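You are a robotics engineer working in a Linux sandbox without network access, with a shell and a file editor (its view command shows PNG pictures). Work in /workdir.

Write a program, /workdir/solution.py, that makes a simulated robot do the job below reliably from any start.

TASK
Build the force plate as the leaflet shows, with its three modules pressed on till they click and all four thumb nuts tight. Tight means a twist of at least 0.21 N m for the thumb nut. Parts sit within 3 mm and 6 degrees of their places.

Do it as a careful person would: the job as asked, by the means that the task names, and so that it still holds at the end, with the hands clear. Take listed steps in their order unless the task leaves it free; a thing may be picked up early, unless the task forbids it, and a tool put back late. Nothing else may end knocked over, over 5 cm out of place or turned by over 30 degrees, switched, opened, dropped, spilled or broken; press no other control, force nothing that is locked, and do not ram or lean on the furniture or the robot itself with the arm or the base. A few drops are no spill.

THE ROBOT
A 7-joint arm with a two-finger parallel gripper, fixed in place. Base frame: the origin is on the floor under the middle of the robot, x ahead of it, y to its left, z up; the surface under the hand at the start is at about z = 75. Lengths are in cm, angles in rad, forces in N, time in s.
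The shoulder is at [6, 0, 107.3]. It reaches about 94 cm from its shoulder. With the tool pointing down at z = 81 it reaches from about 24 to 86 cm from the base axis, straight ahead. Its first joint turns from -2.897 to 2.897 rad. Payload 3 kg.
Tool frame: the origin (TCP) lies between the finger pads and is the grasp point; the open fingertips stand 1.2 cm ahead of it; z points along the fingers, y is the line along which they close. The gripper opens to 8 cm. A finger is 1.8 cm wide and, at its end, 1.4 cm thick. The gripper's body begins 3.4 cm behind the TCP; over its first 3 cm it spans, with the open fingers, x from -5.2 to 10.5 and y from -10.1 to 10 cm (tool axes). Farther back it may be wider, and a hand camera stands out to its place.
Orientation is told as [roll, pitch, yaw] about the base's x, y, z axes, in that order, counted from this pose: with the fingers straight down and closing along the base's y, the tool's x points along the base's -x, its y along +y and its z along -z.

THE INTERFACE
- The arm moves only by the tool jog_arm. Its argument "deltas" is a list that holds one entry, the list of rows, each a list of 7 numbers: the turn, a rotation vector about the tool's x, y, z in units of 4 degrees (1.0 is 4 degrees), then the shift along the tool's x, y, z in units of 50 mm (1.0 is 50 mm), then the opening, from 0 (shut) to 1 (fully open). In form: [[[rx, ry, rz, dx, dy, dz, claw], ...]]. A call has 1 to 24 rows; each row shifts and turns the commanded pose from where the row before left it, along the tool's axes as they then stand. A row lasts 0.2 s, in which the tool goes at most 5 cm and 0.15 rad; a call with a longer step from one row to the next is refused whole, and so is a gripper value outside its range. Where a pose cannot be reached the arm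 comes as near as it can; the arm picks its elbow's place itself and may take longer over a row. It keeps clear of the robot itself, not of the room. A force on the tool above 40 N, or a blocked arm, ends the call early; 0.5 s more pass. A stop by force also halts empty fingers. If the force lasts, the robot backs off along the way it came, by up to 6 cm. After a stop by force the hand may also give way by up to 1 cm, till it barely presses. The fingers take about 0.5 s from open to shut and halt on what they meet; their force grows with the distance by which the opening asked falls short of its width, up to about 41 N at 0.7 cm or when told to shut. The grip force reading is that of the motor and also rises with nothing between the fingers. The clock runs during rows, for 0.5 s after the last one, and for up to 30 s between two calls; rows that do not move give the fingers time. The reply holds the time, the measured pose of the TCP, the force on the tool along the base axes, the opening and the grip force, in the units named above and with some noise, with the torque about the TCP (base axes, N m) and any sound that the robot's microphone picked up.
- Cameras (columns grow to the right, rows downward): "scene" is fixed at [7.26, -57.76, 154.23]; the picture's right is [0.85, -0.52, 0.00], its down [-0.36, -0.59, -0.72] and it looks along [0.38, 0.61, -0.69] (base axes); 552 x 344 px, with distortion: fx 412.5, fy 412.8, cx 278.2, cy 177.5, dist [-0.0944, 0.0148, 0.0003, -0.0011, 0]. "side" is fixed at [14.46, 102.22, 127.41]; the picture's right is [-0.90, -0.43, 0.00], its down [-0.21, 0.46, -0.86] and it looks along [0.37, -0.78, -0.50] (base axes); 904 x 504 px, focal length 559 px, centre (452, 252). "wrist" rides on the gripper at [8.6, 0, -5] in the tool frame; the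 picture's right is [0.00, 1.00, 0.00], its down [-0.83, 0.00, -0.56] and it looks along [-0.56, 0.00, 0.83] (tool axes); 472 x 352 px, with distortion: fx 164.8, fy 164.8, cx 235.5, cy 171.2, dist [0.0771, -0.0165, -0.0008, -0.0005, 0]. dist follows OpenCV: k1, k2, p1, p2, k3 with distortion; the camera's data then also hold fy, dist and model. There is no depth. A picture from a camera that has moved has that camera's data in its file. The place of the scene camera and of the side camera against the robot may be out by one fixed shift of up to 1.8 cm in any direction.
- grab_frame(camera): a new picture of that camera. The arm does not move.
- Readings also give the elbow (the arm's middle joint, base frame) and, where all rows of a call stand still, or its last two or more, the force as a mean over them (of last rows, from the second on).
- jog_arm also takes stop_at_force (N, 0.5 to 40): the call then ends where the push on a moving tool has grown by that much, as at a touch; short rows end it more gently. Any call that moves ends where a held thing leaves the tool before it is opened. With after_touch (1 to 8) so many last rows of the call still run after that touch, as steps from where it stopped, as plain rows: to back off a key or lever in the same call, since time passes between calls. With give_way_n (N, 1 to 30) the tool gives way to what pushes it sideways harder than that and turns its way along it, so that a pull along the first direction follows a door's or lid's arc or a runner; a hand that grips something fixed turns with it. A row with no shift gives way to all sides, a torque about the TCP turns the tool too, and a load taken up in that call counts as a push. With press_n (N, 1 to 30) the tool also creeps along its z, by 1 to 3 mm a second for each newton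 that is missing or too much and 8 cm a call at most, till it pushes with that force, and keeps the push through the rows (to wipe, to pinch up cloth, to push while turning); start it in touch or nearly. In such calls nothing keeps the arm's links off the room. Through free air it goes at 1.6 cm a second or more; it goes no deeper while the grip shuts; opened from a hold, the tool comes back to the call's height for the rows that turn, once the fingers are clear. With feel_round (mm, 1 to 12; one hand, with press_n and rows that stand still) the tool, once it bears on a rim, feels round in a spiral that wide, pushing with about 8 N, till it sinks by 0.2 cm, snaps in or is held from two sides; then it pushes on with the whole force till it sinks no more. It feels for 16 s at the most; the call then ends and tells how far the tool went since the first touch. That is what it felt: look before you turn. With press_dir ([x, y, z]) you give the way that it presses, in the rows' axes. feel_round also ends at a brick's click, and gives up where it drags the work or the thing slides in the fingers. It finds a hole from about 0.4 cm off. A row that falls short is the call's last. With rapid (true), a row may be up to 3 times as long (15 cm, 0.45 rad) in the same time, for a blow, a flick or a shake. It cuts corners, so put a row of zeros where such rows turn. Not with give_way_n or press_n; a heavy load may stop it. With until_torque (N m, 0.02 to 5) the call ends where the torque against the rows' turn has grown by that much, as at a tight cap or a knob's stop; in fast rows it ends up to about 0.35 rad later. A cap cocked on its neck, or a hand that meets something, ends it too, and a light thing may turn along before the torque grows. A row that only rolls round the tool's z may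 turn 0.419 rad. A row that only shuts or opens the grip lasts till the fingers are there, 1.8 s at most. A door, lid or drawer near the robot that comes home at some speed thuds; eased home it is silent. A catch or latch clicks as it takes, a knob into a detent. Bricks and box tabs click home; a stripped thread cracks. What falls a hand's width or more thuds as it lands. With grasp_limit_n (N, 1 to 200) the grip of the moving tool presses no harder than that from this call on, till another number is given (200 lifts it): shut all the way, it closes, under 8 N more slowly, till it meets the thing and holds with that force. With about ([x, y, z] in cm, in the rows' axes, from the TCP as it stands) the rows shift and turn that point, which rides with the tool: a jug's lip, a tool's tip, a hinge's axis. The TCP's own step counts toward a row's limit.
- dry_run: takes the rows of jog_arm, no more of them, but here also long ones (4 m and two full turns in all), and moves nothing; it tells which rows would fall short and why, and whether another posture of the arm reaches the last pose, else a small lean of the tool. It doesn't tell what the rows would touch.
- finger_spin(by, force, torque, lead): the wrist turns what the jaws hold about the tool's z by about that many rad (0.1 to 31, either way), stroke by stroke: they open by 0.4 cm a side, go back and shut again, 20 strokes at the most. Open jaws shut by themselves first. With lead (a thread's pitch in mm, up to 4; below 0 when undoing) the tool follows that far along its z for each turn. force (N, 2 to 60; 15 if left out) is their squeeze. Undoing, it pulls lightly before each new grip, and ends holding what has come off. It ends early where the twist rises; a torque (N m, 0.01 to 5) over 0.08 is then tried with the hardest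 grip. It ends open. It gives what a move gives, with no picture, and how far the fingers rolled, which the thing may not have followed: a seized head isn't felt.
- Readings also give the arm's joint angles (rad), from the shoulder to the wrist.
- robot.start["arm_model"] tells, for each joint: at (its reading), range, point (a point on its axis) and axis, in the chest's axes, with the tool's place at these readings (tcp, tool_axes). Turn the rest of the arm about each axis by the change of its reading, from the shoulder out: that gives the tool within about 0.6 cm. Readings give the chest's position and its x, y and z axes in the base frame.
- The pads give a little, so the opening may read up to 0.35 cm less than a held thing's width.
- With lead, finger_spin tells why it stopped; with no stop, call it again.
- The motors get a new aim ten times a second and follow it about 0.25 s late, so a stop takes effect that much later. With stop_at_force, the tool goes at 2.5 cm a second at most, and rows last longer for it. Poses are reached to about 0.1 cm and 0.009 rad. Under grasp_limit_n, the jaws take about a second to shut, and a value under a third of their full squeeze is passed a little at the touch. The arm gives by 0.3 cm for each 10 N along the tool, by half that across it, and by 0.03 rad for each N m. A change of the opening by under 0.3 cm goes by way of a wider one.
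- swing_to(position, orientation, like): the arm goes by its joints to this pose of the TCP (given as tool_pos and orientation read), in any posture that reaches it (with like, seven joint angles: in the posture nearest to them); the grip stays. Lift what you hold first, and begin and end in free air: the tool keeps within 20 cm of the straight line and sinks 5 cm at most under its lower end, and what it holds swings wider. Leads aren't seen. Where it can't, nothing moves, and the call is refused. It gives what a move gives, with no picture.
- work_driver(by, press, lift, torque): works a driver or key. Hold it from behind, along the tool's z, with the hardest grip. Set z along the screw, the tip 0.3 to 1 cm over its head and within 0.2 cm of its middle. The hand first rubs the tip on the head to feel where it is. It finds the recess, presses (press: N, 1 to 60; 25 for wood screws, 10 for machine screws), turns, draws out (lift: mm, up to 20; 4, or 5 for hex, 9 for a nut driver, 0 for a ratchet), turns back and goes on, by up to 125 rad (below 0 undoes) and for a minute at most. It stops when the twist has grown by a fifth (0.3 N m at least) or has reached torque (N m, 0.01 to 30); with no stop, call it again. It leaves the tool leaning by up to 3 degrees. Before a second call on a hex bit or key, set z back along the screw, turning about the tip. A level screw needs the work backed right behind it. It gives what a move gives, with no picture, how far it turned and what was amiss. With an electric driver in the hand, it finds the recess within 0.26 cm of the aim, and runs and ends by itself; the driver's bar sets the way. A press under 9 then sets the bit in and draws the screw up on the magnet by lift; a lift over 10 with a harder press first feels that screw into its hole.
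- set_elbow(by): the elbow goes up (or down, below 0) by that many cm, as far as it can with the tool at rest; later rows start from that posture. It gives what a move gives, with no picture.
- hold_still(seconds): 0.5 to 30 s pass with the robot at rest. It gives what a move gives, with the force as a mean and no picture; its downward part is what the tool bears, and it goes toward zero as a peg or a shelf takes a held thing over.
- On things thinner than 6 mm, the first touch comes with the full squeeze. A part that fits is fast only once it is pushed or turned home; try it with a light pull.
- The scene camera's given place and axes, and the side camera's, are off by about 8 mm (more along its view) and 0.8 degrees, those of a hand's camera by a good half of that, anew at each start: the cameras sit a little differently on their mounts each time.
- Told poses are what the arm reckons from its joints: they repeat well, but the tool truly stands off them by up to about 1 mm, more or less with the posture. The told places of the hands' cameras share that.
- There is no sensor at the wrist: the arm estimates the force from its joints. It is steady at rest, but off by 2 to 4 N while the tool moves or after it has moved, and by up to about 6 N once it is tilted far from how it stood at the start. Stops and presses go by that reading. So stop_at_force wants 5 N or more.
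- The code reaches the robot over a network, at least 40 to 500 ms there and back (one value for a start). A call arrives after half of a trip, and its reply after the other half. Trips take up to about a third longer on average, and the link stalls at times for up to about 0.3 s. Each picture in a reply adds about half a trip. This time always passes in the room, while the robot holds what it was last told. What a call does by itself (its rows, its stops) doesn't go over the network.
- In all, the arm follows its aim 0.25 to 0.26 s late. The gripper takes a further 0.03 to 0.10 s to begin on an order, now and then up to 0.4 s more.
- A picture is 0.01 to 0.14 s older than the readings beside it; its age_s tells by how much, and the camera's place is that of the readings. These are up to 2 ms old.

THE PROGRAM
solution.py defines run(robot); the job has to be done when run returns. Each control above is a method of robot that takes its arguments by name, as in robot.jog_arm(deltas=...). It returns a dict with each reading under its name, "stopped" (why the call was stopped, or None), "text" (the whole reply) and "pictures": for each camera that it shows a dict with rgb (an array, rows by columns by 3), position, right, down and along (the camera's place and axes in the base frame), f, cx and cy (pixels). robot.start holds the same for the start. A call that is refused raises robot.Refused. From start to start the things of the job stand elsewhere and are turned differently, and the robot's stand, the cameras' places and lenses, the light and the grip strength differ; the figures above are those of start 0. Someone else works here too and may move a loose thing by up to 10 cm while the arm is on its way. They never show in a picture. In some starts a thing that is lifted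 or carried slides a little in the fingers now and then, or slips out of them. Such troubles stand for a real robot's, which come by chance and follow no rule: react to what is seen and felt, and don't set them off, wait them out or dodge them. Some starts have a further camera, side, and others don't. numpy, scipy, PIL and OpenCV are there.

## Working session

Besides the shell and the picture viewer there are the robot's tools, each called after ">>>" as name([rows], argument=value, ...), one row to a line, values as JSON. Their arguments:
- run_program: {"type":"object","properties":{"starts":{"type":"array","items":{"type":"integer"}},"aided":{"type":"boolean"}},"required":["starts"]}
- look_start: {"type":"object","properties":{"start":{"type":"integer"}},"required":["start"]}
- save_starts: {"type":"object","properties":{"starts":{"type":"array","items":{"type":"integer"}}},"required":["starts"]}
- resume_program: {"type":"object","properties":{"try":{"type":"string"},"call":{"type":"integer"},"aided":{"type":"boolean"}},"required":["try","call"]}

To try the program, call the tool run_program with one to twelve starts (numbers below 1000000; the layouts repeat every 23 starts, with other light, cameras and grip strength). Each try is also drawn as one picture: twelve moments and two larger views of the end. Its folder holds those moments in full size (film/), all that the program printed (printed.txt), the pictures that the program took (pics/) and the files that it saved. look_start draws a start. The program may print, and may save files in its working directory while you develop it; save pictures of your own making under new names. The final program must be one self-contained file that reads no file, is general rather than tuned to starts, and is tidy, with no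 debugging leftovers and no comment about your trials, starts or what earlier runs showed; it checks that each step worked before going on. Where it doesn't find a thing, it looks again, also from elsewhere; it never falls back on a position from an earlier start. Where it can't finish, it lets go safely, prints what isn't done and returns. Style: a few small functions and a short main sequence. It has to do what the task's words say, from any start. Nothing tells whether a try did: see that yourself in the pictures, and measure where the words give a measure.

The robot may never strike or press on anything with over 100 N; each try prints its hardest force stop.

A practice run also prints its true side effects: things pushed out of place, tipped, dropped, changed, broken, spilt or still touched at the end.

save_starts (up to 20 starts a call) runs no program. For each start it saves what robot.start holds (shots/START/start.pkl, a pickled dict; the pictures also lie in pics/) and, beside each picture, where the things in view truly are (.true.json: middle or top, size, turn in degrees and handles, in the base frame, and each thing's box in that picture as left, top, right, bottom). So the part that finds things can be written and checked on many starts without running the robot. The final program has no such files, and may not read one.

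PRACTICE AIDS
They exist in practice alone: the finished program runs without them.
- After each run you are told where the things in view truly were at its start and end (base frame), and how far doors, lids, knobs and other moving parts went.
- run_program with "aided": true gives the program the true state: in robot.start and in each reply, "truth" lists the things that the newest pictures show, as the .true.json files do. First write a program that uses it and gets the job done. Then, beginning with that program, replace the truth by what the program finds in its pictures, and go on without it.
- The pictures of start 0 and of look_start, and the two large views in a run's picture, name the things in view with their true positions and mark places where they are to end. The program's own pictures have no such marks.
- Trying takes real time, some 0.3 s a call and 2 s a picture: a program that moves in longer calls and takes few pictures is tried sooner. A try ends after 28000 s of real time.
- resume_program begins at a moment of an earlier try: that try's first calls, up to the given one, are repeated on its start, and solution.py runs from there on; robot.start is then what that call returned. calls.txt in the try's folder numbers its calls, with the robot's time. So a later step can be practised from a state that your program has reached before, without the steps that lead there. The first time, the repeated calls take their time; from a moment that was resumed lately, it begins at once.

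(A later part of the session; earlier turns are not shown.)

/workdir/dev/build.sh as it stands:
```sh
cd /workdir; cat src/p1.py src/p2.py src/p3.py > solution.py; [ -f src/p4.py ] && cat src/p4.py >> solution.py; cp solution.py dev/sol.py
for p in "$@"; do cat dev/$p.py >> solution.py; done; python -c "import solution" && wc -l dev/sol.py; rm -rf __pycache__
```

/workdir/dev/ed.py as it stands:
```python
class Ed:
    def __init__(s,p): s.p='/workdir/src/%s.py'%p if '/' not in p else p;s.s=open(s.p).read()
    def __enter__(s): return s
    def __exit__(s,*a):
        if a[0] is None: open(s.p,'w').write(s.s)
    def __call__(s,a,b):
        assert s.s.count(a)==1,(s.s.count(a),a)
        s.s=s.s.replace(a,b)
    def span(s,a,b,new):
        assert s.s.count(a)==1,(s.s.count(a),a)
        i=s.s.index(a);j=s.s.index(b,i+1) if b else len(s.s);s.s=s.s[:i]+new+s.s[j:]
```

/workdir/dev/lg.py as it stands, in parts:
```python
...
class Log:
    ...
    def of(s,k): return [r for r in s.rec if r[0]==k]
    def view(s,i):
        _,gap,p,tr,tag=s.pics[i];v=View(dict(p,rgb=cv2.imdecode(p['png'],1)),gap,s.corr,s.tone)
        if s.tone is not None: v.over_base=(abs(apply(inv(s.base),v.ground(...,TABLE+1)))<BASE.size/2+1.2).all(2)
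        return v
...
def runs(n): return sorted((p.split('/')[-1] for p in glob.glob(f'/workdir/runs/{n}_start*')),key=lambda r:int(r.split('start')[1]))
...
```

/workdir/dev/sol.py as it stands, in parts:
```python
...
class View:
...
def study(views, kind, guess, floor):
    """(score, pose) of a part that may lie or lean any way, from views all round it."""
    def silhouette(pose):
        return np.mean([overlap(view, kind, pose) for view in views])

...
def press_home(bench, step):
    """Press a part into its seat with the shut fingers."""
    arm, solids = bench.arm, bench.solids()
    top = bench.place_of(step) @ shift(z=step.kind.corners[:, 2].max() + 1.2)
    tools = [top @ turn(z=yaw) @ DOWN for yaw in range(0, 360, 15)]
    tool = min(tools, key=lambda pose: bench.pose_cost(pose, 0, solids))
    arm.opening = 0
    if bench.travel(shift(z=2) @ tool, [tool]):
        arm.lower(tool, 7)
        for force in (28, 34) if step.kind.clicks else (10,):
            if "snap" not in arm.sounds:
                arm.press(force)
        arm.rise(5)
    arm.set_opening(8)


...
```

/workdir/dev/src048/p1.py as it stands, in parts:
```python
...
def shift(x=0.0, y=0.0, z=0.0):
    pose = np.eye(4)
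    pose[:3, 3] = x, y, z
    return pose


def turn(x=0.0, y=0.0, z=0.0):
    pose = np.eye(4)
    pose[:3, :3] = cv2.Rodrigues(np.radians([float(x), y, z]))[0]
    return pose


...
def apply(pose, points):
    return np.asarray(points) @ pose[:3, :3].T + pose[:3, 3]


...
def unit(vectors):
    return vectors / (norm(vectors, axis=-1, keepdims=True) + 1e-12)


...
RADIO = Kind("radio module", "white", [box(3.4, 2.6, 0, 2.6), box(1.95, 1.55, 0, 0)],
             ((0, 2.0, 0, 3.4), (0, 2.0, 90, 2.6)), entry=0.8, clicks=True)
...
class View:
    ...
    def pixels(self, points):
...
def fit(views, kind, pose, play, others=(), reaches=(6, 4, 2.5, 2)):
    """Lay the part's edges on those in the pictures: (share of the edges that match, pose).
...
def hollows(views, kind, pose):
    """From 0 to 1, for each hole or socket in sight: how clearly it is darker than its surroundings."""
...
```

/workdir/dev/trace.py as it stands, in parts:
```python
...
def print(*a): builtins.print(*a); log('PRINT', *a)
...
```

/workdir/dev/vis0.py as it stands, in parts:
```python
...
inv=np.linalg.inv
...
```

```bash
cd /workdir; sed -i 's/for force in (28, 34) if/for force in (28, 30) if/' src/p4.py; bash dev/build.sh; grep -n "press(\|stop_at_force\|feel_round\|until_torque\|press_n" dev/sol.py | cut -c1-150; for s in 143 152; do echo == $s; sed -n '/^MOUNT 10/,$p' runs/049_start$s/out.txt | grep -E "^(MOUNT|PRINT|STUDY|PLAN|PROUD|WORKED|SET_DOWN|PRESS|END)" | cut -c1-120 | (head -22; echo ...; tail -8); done; grep -h "^END" runs/049_start*/out.txt; sed -n '/^def study/,/^def /p' src/p1.py; grep -n "^RADIO" -A2 src/p1.py
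```

```text
1690 dev/sol.py
895:        self.follow([goal], speed, stop_at_force=force)
907:    def press(self, force, steps=np.zeros((4, 6)), **options):
909:        self.jog(steps, press_n=force, press_dir=(-self.tool[2, :3]).tolist(), **options)
913:                return self.press(8)
1037:            with suppress(self.robot.Refused):
1413:                arm.follow([end], speed=2.5, stop_at_force=10)
1452:        with suppress(Setback):
1457:    with suppress(Setback):
1477:        short = arm.press(9) - goal[2, 3]
1479:        short = arm.press(10, feel_round=4) - goal[2, 3]
1482:        short = arm.press(8, np.diff(rocking, axis=0)) - goal[2, 3]
1484:        short = arm.press(24) - goal[2, 3]
1544:                arm.press(force)
1594:        limits = {"stride": 16, "until_torque": TIGHT} if turns_left < 1.5 else {}
1689:    with suppress(Setback, robot.Refused):
== 143
MOUNT 10 radio module t 904.6 real 1049 call 571
PLAN radio module 17 cost 0.0 [29.5, 66.9, 77.0, 111.0, -0.0, 0.0] open 5.0 
PRINT radio module: it was let go; trying again
PROUD radio module inf [0.44, 0.46]
STUDY radio module 5 score 0.60 [52.43, 38.64, 77.51] [-90.0, 0.0, 165.8] low 0.01
PLAN radio module 306 cost 10.5 [39.0, 59.4, 78.4, 38.9, 24.5, -18.9] open 5.3 STAGE
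SET_DOWN 10  t 985.8 real 1130 call 617
STUDY radio module 5 score 0.59 [57.16, 24.27, 74.98] [-0.0, 0.0, 158.5] low -0.02
PLAN radio module 12 cost 0.0 [25.4, 56.6, 77.0, 43.1, -0.0, -0.0] open 5.0 
PRINT radio module: it slipped out of the fingers; trying again
STUDY radio module 5 score 0.60 [56.98, 24.44, 74.96] [-0.0, 0.0, 158.3] low -0.04
PLAN radio module 20 cost 5.0 [25.6, 56.5, 77.0, 42.7, -0.0, -0.0] open 5.0 
PLAN radio module 42 cost 5.0 [25.7, 56.6, 76.8, 44.6, 5.6, -2.9] open 5.0 
WORKED radio module 0.28 [-0.08, 0.12, -0.3, -0.12, -0.17, 0.17]
WORKED radio module 0.21 [0.06, -0.01, -0.23, 0.2, -0.12, -0.11]
PROUD radio module 0.49 [0.9, 0.93]
PRESS_HOME 10 radio module t 1120.3 real 1383 call 697
PRINT Stopped: 34 is not a number from 1 to 30. Not done: radio module
END real 1413
...
== 152
MOUNT 10 radio module t 903.4 real 1058 call 556
PLAN radio module 12 cost 0.0 [29.4, 41.9, 77.0, 14.8, -0.0, 0.0] open 5.0 
PRINT radio module: it was let go; trying again
PROUD radio module inf [0.31, 0.31]
STUDY radio module 5 score 0.53 [45.31, 56.27, 78.93] [46.0, -0.4, -43.8] low 1.79
PLAN radio module 143 cost 3.4 [55.2, 67.7, 79.8, -9.0, -1.9, -9.8] open 5.0 STAGE
SET_DOWN 10  t 979.2 real 1124 call 603
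STUDY radio module 5 score 0.53 [69.52, 8.31, 74.99] [-0.0, 0.0, 151.0] low -0.01
PLAN radio module 10 cost 0.0 [7.5, 64.1, 77.0, 53.6, 0.0, -0.0] open 5.0 
PLAN radio module 10 cost 0.0 [7.5, 64.1, 76.8, 54.2, 6.8, -1.7] open 5.0 
WORKED radio module 0.48 [-0.14, 0.1, -0.51, 0.14, -0.3, -0.29]
WORKED radio module 0.53 [0.11, -0.06, -0.52, -0.15, -0.02, -0.08]
WORKED radio module 0.48 [-0.1, -0.2, -0.49, 0.13, -0.39, 0.07]
PRINT radio module: it would not go in; trying again
SET_DOWN 10  t 1120.3 real 1541 call 672
STUDY radio module 5 score 0.57 [59.61, 22.47, 74.96] [-0.0, 0.0, 151.2] low -0.04
PLAN radio module 10 cost 0.0 [22.7, 58.1, 77.0, 38.4, -0.0, -0.0] open 5.0 
PLAN radio module 16 cost 0.0 [22.8, 58.2, 76.8, 39.2, 7.1, -3.1] open 5.0 
WORKED radio module 0.41 [-0.22, -0.36, -0.44, 0.01, -0.52, -0.76]
WORKED radio module 0.45 [-0.1, 0.26, -0.47, -0.17, -0.24, 0.07]
WORKED radio module 0.42 [0.03, 0.25, -0.48, 0.01, -0.41, 0.08]
PRINT radio module: it would not go in; trying again
...
END real 1159
END real 1743
END real 1413
END real 1685
END real 5082
END real 1354
def study(views, kind, guess, floor):
    """(score, pose) of a part that may lie or lean any way, from views all round it."""
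    def silhouette(pose):
        return np.mean([overlap(view, kind, pose) for view in views])

    def likelihood(edges, pose):
        handy = pose[:3, 2] @ unit((0, 0, 3 * TABLE) - pose[:3, 3])
        odd = np.interp(kind.lowest(pose) - floor, (-0.6, 0, 0.6), (10, 0, 5)) + (norm(kind.settling(pose)) > 8)
        return silhouette(pose) + edges + 0.5 * np.mean(hollows(views, kind, pose) or 0.6) + 0.04 * (handy - odd)

    def fitted(pose, play=ANY_WAY):
        edges, pose = fit(views, kind, pose, play)
        return edges, pose @ turn(z=heading(-pose[2]) * kind.round)

    def at_rest(pose):
        pose = kind.moved(pose, turn(*kind.settling(pose)))
        return fitted(shift(z=floor - kind.lowest(pose)) @ pose, ON_TABLE)

    centre, middle = shift(*kind.middle), shift(*apply(climb(silhouette, guess, kind, ANY_WAY)[1], kind.middle))
    trials = sorted((middle @ turn(z=yaw) @ turn(y=pitch) @ turn(x=roll) @ inv(centre)
                     for yaw, pitch, roll in product(range(0, 360, 30), (0, 45, 90), (0, 45, 90))), key=silhouette)
    roughs = sorted((climb(silhouette, trial, kind, ANY_WAY) for trial in trials[:-30:-3]), key=FIRST)[-3:]
    rolls = (0,) if kind is DECK else (0, 90, 180, 270)
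    starts = [rough @ centre @ turn(x=roll) @ inv(centre) for _, rough in roughs + [(0, guess)] for roll in rolls]
    edges, pose = max([*map(fitted, starts), *map(at_rest, starts[-8:])], key=lambda item: likelihood(*item))
    level = norm(kind.settling(pose)) < 8 and kind.size.max() < 10
    possible = kind.lowest(pose) > floor - 1.4
    return edges * silhouette(pose) * possible, kind.moved(pose, turn(*kind.settling(pose) * level))


def right_way_round(views, base):
205:RADIO = Kind("radio module", "white", [box(3.4, 2.6, 0, 2.6), box(1.95, 1.55, 0, 0)],
206-             ((0, 2.0, 0, 3.4), (0, 2.0, 90, 2.6)), entry=0.8, clicks=True)
207-RING = Kind("load ring", "steel", [rod(3.4, 0, 2.2), hole(0.85, 2.2), hole(0.85, 0)],
```

```bash
cd /workdir/dev; cat > t80.py <<'E'
from lg import *
T=[]
for run,idx in (('049_start152',(0,3,6,-1)),('049_start143',(0,-1))):
    L=Log(run);H=[r for r in L.of('held') if r[2]=='radio module']
    for i in idx: T.append(cv2.imdecode(L.pics[H[i][1]][2]['png'],1)[110:310,136:336])
T.append(cv2.imdecode(L.pics[-1][2]['png'],1)[110:310,136:336]);T.append(T[-1]*0)
cv2.imwrite('/tmp/a.png',cv2.resize(np.vstack([np.hstack(T[:4]),np.hstack(T[4:])])[...,::-1],None,fx=1.7,fy=1.7))
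E
timeout 60 python t80.py; sed -n '/^PRESS_HOME 10/,$p' ../runs/049_start143/out.txt | cut -c1-200 | head -8; sed -n '/^MOUNT 10/,$p' ../runs/049_start152/out.txt | grep -E "^(HELD|HOST|WORKED)" | cut -c1-120 | (head -9; echo; tail -4)
```

```text
PRESS_HOME 10 radio module t 1120.3 real 1383 call 697
 #698 dry  (0.6s)
 #699 10  1123.7 [47.94, 41.45, 82.01] [0.002, 0.005, 1.573] F [0.2, 0.8, 1.7] T [-0.07, -0.15, -0.08] g 0.0 16.8 q [-0.2, 2.1, 0.2, 0.6, -0.9]   (1.7s)
 #700 5 {'stop_at_force': 7} 1125.3 [47.94, 41.49, 80.79] [0.002, 0.005, 1.571] F [-0.5, 1.0, 1.7] T [-0.06, -0.14, 0.09] g 0.0 16.8 q [-0.2, 2.1, 0.2, 0.6, -0.9] stopped in row 5: FORCE  (2.7s)
  short 0.79
 #701 4 {'press_n': 28} 1126.8 [47.99, 41.52, 80.76] [0.0, 0.002, 1.571] F [-5.2, -3.2, 28.4] T [-0.21, 0.08, 0.07] g 0.0 16.5 q [-0.2, 2.1, 0.2, 0.6, -0.9]   (5.5s)
 #702 4 {'press_n': 8} 1128.3 [47.99, 41.52, 80.78] [-0.002, 0.002, 1.571] F [-0.7, 1.7, 8.2] T [-0.1, -0.19, 0.02] g 0.0 16.4 q [-0.2, 2.1, 0.2, 0.6, -0.9]   (7.1s)
 #703 1  1129.2 [47.91, 41.47, 80.78] [0.0, 0.003, 1.571] F [0.1, 1.5, 4.0] T [-0.09, -0.22, -0.02] g 0.0 15.9 q [-0.2, 2.1, 0.2, 0.6, -0.9]   (3.7s)
HOST base [0.89] [-0.03, -0.05, -0.04, 0.01, 0.02, -0.03]
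HOST base [0.92] [0.01, 0.01, -0.02, 0.02, 0.01, 0.12]
HELD radio module sup 0.71 0.71 move [-0.0, -0.0, 0.0] [0.0, -0.0, -0.0]
HOST base [0.73] [-0.05, 0.07, 0.01, 0.01, -0.02, 0.02]
WORKED radio module 0.48 [-0.14, 0.1, -0.51, 0.14, -0.3, -0.29]
HELD radio module sup 0.79 0.79 move [-0.0, -0.0, -0.0] [0.0, -0.0, 0.0]
HOST base [0.78] [-0.01, -0.01, 0.01, 0.02, -0.03, -0.02]
WORKED radio module 0.53 [0.11, -0.06, -0.52, -0.15, -0.02, -0.08]
HELD radio module sup 0.72 0.72 move [-0.0, -0.0, 0.0] [-0.0, 0.0, -0.0]
```

View /tmp/a.png

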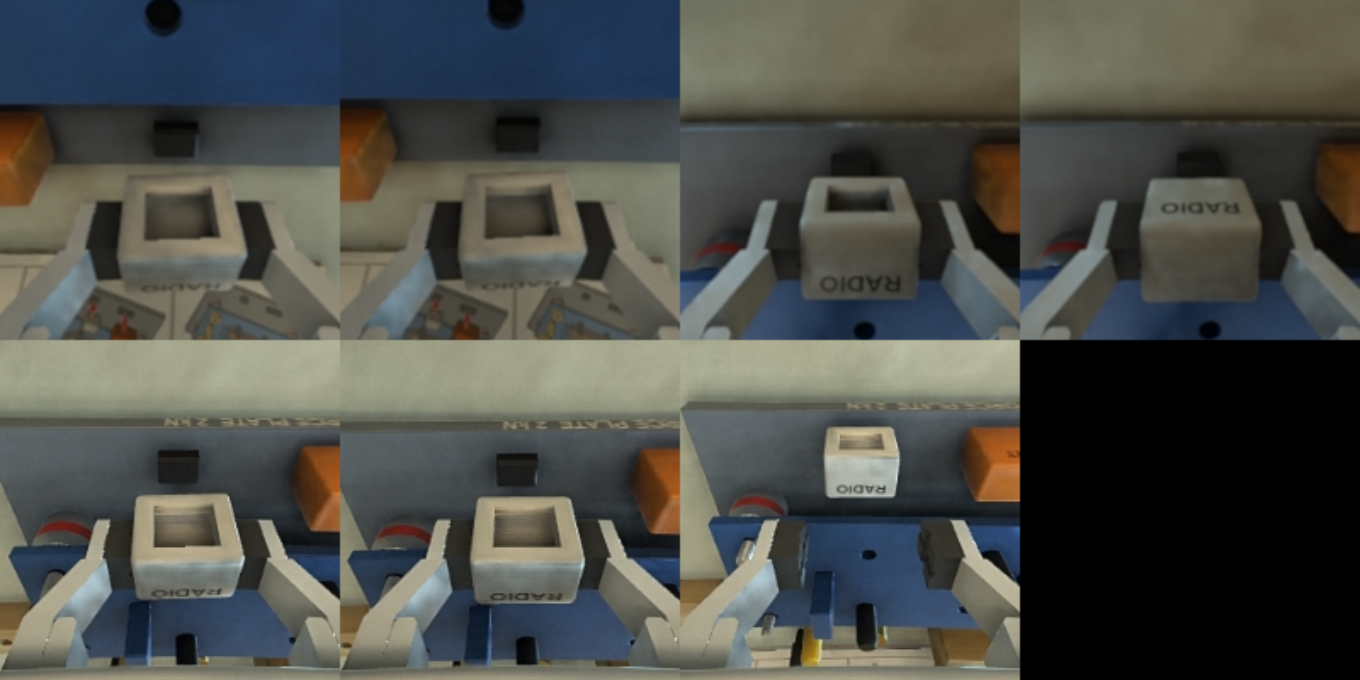

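```bash
cd /workdir/dev; sed -n '/^def hollows/,/^def /p' ../src/p1.py; cat > t81.py <<'E'
from lg import *
from multiprocessing import Pool
def one(run):
    L=Log(run);out=[]
    S=[r for r in L.of('study') if r[3]=='radio module' and r[6][0]>.2]
    for r in S[:3]+S[3:][-2:]:
        V=[L.view(i) for i in range(r[1],r[1]+r[2])];T=r[6][1];c=shift(*RADIO.middle);row=[];txt=[]
        for roll in (0,90,180,270):
            Q=T@c@turn(x=roll)@inv(c);h=hollows(V,RADIO,Q);txt.append('%.2f %s'%(fit(V,RADIO,Q,[0.03]*6,reaches=(2,))[0],np.round(h,2).tolist()))
            v=max(V,key=lambda v:-unit(v.camera[:3,3]-Q[:3,3])@Q[:3,2])
            g=np.dstack([*np.meshgrid(np.linspace(-1.7,1.7,68),np.linspace(-1.3,1.3,52)),np.zeros((52,68))])
            uv=np.float32(v.pixels(apply(Q,g.reshape(-1,3)))).reshape(52,68,2)
            row.append(np.pad(np.uint8(cv2.remap(np.float32(v.rgb),uv,None,cv2.INTER_LINEAR).clip(0,255))*np.uint8(-unit(v.camera[:3,3]-Q[:3,3])@Q[:3,2]>.1),((2,2),(2,2),(0,0))))
        out.append((run[-3:]+' up %.1f '%T[2,2]+' | '.join(txt),np.hstack(row)))
    return out
R=sum(Pool(2).map(one,runs('049')),[])
print('\n'.join(r[0] for r in R));cv2.imwrite('/tmp/a.png',cv2.resize(np.vstack([r[1] for r in R])[...,::-1],None,fx=1.3,fy=1.3))
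E
timeout 120 python t81.py
```

```text
def hollows(views, kind, pose):
    """From 0 to 1, for each hole or socket in sight: how clearly it is darker than its surroundings."""
    found = []
    for mark in (prism for prism in kind.shape if prism.mark and kind is not DECK):
        facing, view = max(((mark.facing(apply(inv(pose), view.camera[:3, 3])), view) for view in views), key=FIRST)
        if facing > (0.2 if kind is RADIO else 0.4):
            rims = mark.corners * (0.3, 0.3, 1), mark.corners + 0.5 * unit(mark.corners * (1, 1, 0))
            pixels = np.float32([view.pixels(apply(pose, rim)) for rim in rims])
            inner, outer = np.median(cv2.remap(view.rgb, pixels, None, cv2.INTER_LINEAR).mean(2), axis=1) + 1
            found.append(np.clip(2.2 * (1 - inner / outer), 0, 1))
    return found


def drilled(view, kind, pose):
139 up 1.0 0.72 [] | 0.71 [0.5299999713897705] | 0.61 [0.0] | 0.70 [0.07999999821186066]
142 up 1.0 0.85 [] | 0.83 [0.12999999523162842] | 0.72 [0.0] | 0.84 [0.25]
142 up 1.0 0.84 [] | 0.81 [0.07999999821186066] | 0.71 [0.0] | 0.83 [0.4300000071525574]
143 up 0.0 0.87 [0.9100000262260437] | 0.89 [] | 0.89 [0.019999999552965164] | 0.78 [0.07000000029802322]
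143 up 1.0 0.82 [] | 0.82 [0.0] | 0.76 [0.07000000029802322] | 0.82 [0.47999998927116394]
143 up 1.0 0.83 [] | 0.85 [0.0] | 0.77 [0.0] | 0.82 [0.41999998688697815]
145 up -0.0 0.74 [0.75] | 0.72 [] | 0.73 [0.0] | 0.62 [0.0]
145 up -0.0 0.68 [0.75] | 0.68 [] | 0.72 [0.0] | 0.58 [0.019999999552965164]
145 up -0.0 0.71 [0.75] | 0.70 [] | 0.72 [0.0] | 0.60 [0.0]
145 up 0.0 0.73 [1.0] | 0.70 [0.12999999523162842] | 0.67 [0.0] | 0.68 [0.009999999776482582]
145 up 1.0 0.76 [] | 0.75 [0.3700000047683716] | 0.65 [0.009999999776482582] | 0.75 [0.33000001311302185]
152 up 0.7 0.79 [] | 0.75 [0.27000001072883606] | 0.77 [0.03999999910593033] | 0.79 []
152 up 1.0 0.77 [] | 0.78 [0.0] | 0.70 [0.05999999865889549] | 0.75 [0.49000000953674316]
152 up 1.0 0.76 [] | 0.82 [0.0] | 0.71 [0.0] | 0.76 [0.3499999940395355]
152 up 0.0 0.85 [0.8500000238418579] | 0.84 [] | 0.85 [0.36000001430511475] | 0.76 [0.09000000357627869]
152 up 1.0 0.77 [] | 0.79 [0.03999999910593033] | 0.66 [0.0] | 0.75 [0.4699999988079071]
159 up 0.0 0.82 [1.0] | 0.73 [0.0] | 0.75 [0.029999999329447746] | 0.80 []
159 up 0.0 0.81 [1.0] | 0.72 [0.019999999552965164] | 0.75 [0.12999999523162842] | 0.78 []
159 up 1.0 0.84 [] | 0.82 [0.3499999940395355] | 0.70 [0.0] | 0.85 [0.27000001072883606]
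```

View /tmp/a.png

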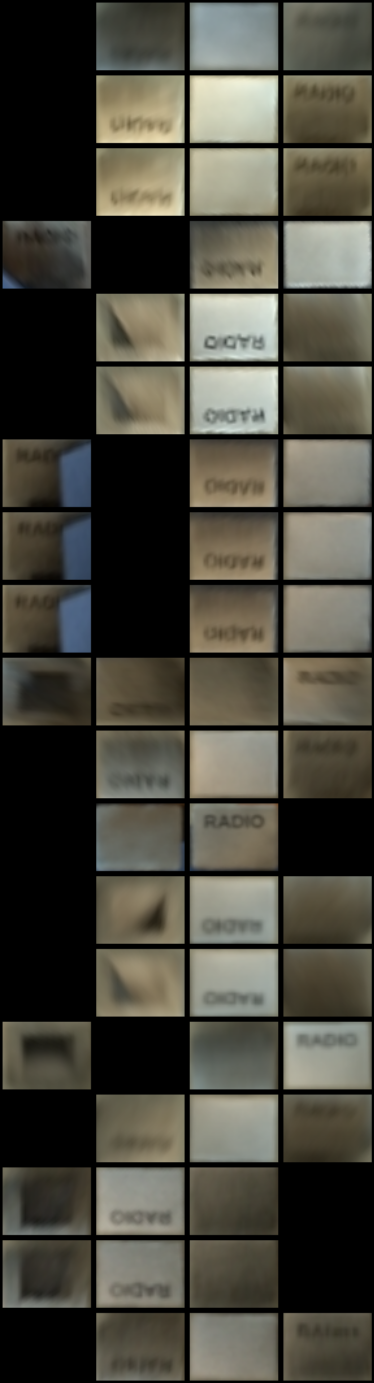

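```bash
cd /workdir/dev; cat > /tmp/e.py <<'E'
from ed import Ed
with Ed('p1') as e:
    e("if facing > (0.2 if kind is RADIO else 0.4):","if facing > (0.8 if kind is RADIO else 0.4):")
    e('''def drilled(view''','''def lettering(views, kind, pose):
    """From 0 to 1, for each square look at a side of the radio: how clearly its name shows near the top."""
    found = []
    for view, side in product(views, (-1, 1) if kind is RADIO else ()):
        if side * unit(apply(inv(pose), view.camera[:3, 3]))[1] > 0.8:
            rows = [[(x, side * 1.3, z) for x in np.linspace(-1.1, 1.1, 23)] for z in (0.9, 1.4, 2.0)]
            pixels = np.float32([view.pixels(apply(pose, row)) for row in rows])
            *blank, name = cv2.remap(view.rgb, pixels, None, cv2.INTER_LINEAR).mean((1, 2)) + 1
            found.append(np.clip(8 * (1 - name / min(*blank, 2 * blank[1] - blank[0])), 0, 1))
    return found


def drilled(view''')
    e('''        return silhouette(pose) + edges + 0.5 * np.mean(hollows(views, kind, pose) or 0.6) + 0.04 * (handy - odd)
''','''        marks = hollows(views, kind, pose) + lettering(views, kind, pose)
        return silhouette(pose) + edges + 0.5 * np.mean(marks or 0.6) + 0.04 * (handy - odd)
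''')
E
PYTHONPATH=. python /tmp/e.py; bash build.sh; grep -n "hollows(" sol.py | cut -c1-130
cat > t82.py <<'E'
from lg import *
from multiprocessing import Pool
def one(run):
    L=Log(run);out=[]
    S=[r for r in L.of('study') if r[3]=='radio module' and r[6][0]>.2]
    for r in S[:3]+S[3:][-2:]:
        V=[L.view(i) for i in range(r[1],r[1]+r[2])];s,T=study(V,RADIO,r[4],r[5]);c=shift(*RADIO.middle);row=[];txt=[]
        for roll in (0,90,180,270):
            Q=T@c@turn(x=roll)@inv(c);txt.append(' '.join('%.2f'%x for x in hollows(V,RADIO,Q))+'/'+' '.join('%.2f'%x for x in lettering(V,RADIO,Q)))
            v=max(V,key=lambda v:-unit(v.camera[:3,3]-Q[:3,3])@Q[:3,2])
            g=np.dstack([*np.meshgrid(np.linspace(-1.7,1.7,68),np.linspace(-1.3,1.3,52)),np.zeros((52,68))])
            uv=np.float32(v.pixels(apply(Q,g.reshape(-1,3)))).reshape(52,68,2)
            row.append(np.pad(np.uint8(cv2.remap(np.float32(v.rgb),uv,None,cv2.INTER_LINEAR).clip(0,255))*np.uint8(-unit(v.camera[:3,3]-Q[:3,3])@Q[:3,2]>.1),((2,2),(2,2),(0,0))))
        out.append((run[-3:]+' %.2f up %.1f '%(s,T[2,2])+' | '.join(txt),np.hstack(row)))
    return out
R=sum(Pool(2).map(one,runs('049'),1),[])
print('\n'.join(r[0] for r in R));cv2.imwrite('/tmp/a.png',cv2.resize(np.vstack([r[1] for r in R])[...,::-1],None,fx=1.3,fy=1.3))
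E
timeout 170 python t82.py
```

```text
1703 dev/sol.py
503:def hollows(views, kind, pose):
542:            for darkness in hollows([view], kind, pose):
560:        marks = hollows(views, kind, pose) + lettering(views, kind, pose)
139 0.53 up 1.0 / | /0.00 0.00 0.00 | 0.00/ | /0.04 0.08 0.00
142 0.59 up 1.0 / | /0.21 0.29 0.24 | 0.00/ | /0.00 0.00 0.00
142 0.58 up 1.0 / | /0.32 0.04 0.23 | 0.00/ | /0.00 0.00 0.00
143 0.61 up 1.0 / | /0.00 0.00 0.00 | 0.06/ | /0.00 0.00 0.00
143 0.60 up 0.0 /1.00 1.00 1.00 | 0.07/ | /0.00 0.00 0.00 | /
143 0.62 up 0.0 /1.00 1.00 1.00 | 0.00/ | /0.00 0.00 0.00 | /
145 0.48 up 1.0 / | /0.05 | 0.00/ | /0.00
145 0.43 up 1.0 / | /0.26 | 0.03/ | /0.00
145 0.45 up 1.0 / | /0.24 | 0.00/ | /0.00
145 0.44 up 0.0 / | / | / | /
145 0.54 up 1.0 / | /0.10 0.00 0.19 | 0.01/ | /0.00 0.00 0.00
152 0.53 up 0.7 /1.00 | /0.00 | 0.27/0.00 | 0.04/0.56
152 0.56 up 0.0 /1.00 1.00 1.00 | 0.06/ | /0.00 0.00 0.00 | /
152 0.61 up 0.0 /1.00 1.00 1.00 | 0.00/ | /0.00 0.00 0.00 | /
152 0.61 up 0.0 /1.00 1.00 | / | /0.00 0.00 | 0.09/
152 0.52 up 1.0 / | /0.00 0.18 0.16 | 0.00/ | /0.00 0.00 0.00
159 0.59 up 0.0 /1.00 1.00 | 0.00/ | /0.00 0.00 0.00 | /
159 0.59 up 0.0 /1.00 1.00 | 0.02/ | /0.00 0.00 0.00 | /
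159 0.61 up 1.0 / | /0.00 0.00 0.00 | 0.00/ | /0.01 0.00 0.24
```

View /tmp/a.png

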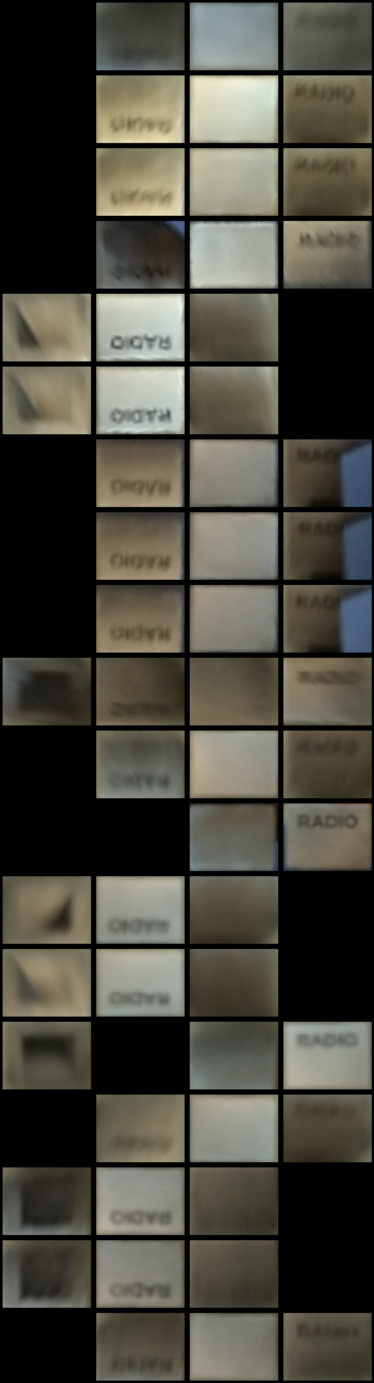

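```bash
cd /workdir; sed -n 532,550p solution.py; cmp solution.py dev/sol.py && echo clean; awk 'length>120' solution.py; sed -n 1,20p solution.py; grep -nE "open\(|pickle|truth|STRESS|log\(" solution.py | cut -c1-120; python -m pyflakes solution.py 2>&1 | head; grep -n "free_spot(" solution.py | cut -c1-110; tail -16 solution.py
```

```text
    return (dark & inside).sum() > 0.005 * inside.sum()


def recognise(view, kind, radius, floor, fallen):
    """(score, pose) for the parts of this kind in a view, judged by their colour and their edges."""
    found = []
    for score, rough in spot(view, kind, radius, floor, fallen)[:20 if fallen else 10]:
        for half in (0, 180) if abs(rough[2, 2]) < 0.5 else (0,):
            edges, pose = fit([view], kind, kind.moved(rough, turn(z=half)), kind.play,
                              reaches=(8, 5, 3, 2) if kind is DECK else (3, 2))
            for darkness in hollows([view], kind, pose):
                edges = (edges + 2 * darkness) / 3
            if kind is PINE and drilled(view, kind, pose):
                edges /= 4
            found.append((edges * (score + overlap(view, kind, pose)) / 2, pose))
    found.sort(key=FIRST, reverse=True)
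    middles = [apply(pose, kind.middle) for _, pose in found]
    return [item for k, item in enumerate(found) if all(norm((middles[k] - other)[:2]) > 1.8 for other in middles[:k])]

clean
"""Build the force plate as its leaflet shows.

Lengths are in cm and angles in degrees. A pose is a 4 x 4 matrix in the robot's base frame;
the origin of a part is the middle of its underside.
"""
from contextlib import suppress
from dataclasses import dataclass
from functools import cached_property, lru_cache
from itertools import product, takewhile
from operator import itemgetter

import cv2
import numpy as np
from numpy.linalg import inv, norm
from scipy.ndimage import maximum_filter1d
from scipy.optimize import least_squares
from scipy.spatial.transform import Rotation

TABLE = 75.0
FIRST = itemgetter(0)
318:        log = np.log(cv2.GaussianBlur(self.rgb, (0, 0), 0.7) + 8)
python3.13: No module named pyflakes
1284:    def free_spot(self):
1337:    clutter, solids, free_spot = bench.clutter(view, kind, pose), bench.solids(), bench.free_spot()
1455:    target = carry(bench, resting_poses(bench, grasp, bench.free_spot(), bench.solids()), 3)
            if not isinstance(trouble, Moved):
                bench.fallen.add(kind)
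    raise Setback(f"the {kind.name} could not be put in place")


def run(robot):
    bench = Bench(robot)
    try:
        bench.survey()
        while steps := bench.to_do():
            mount(bench, steps[0])
        print("The force plate is built.")
    except (Setback, Missing, robot.Refused) as trouble:
        print(f"Stopped: {trouble}. Not done:", ", ".join(step.kind.name for step in bench.to_do()))
    with suppress(Setback, robot.Refused):
        put_back(bench)
```

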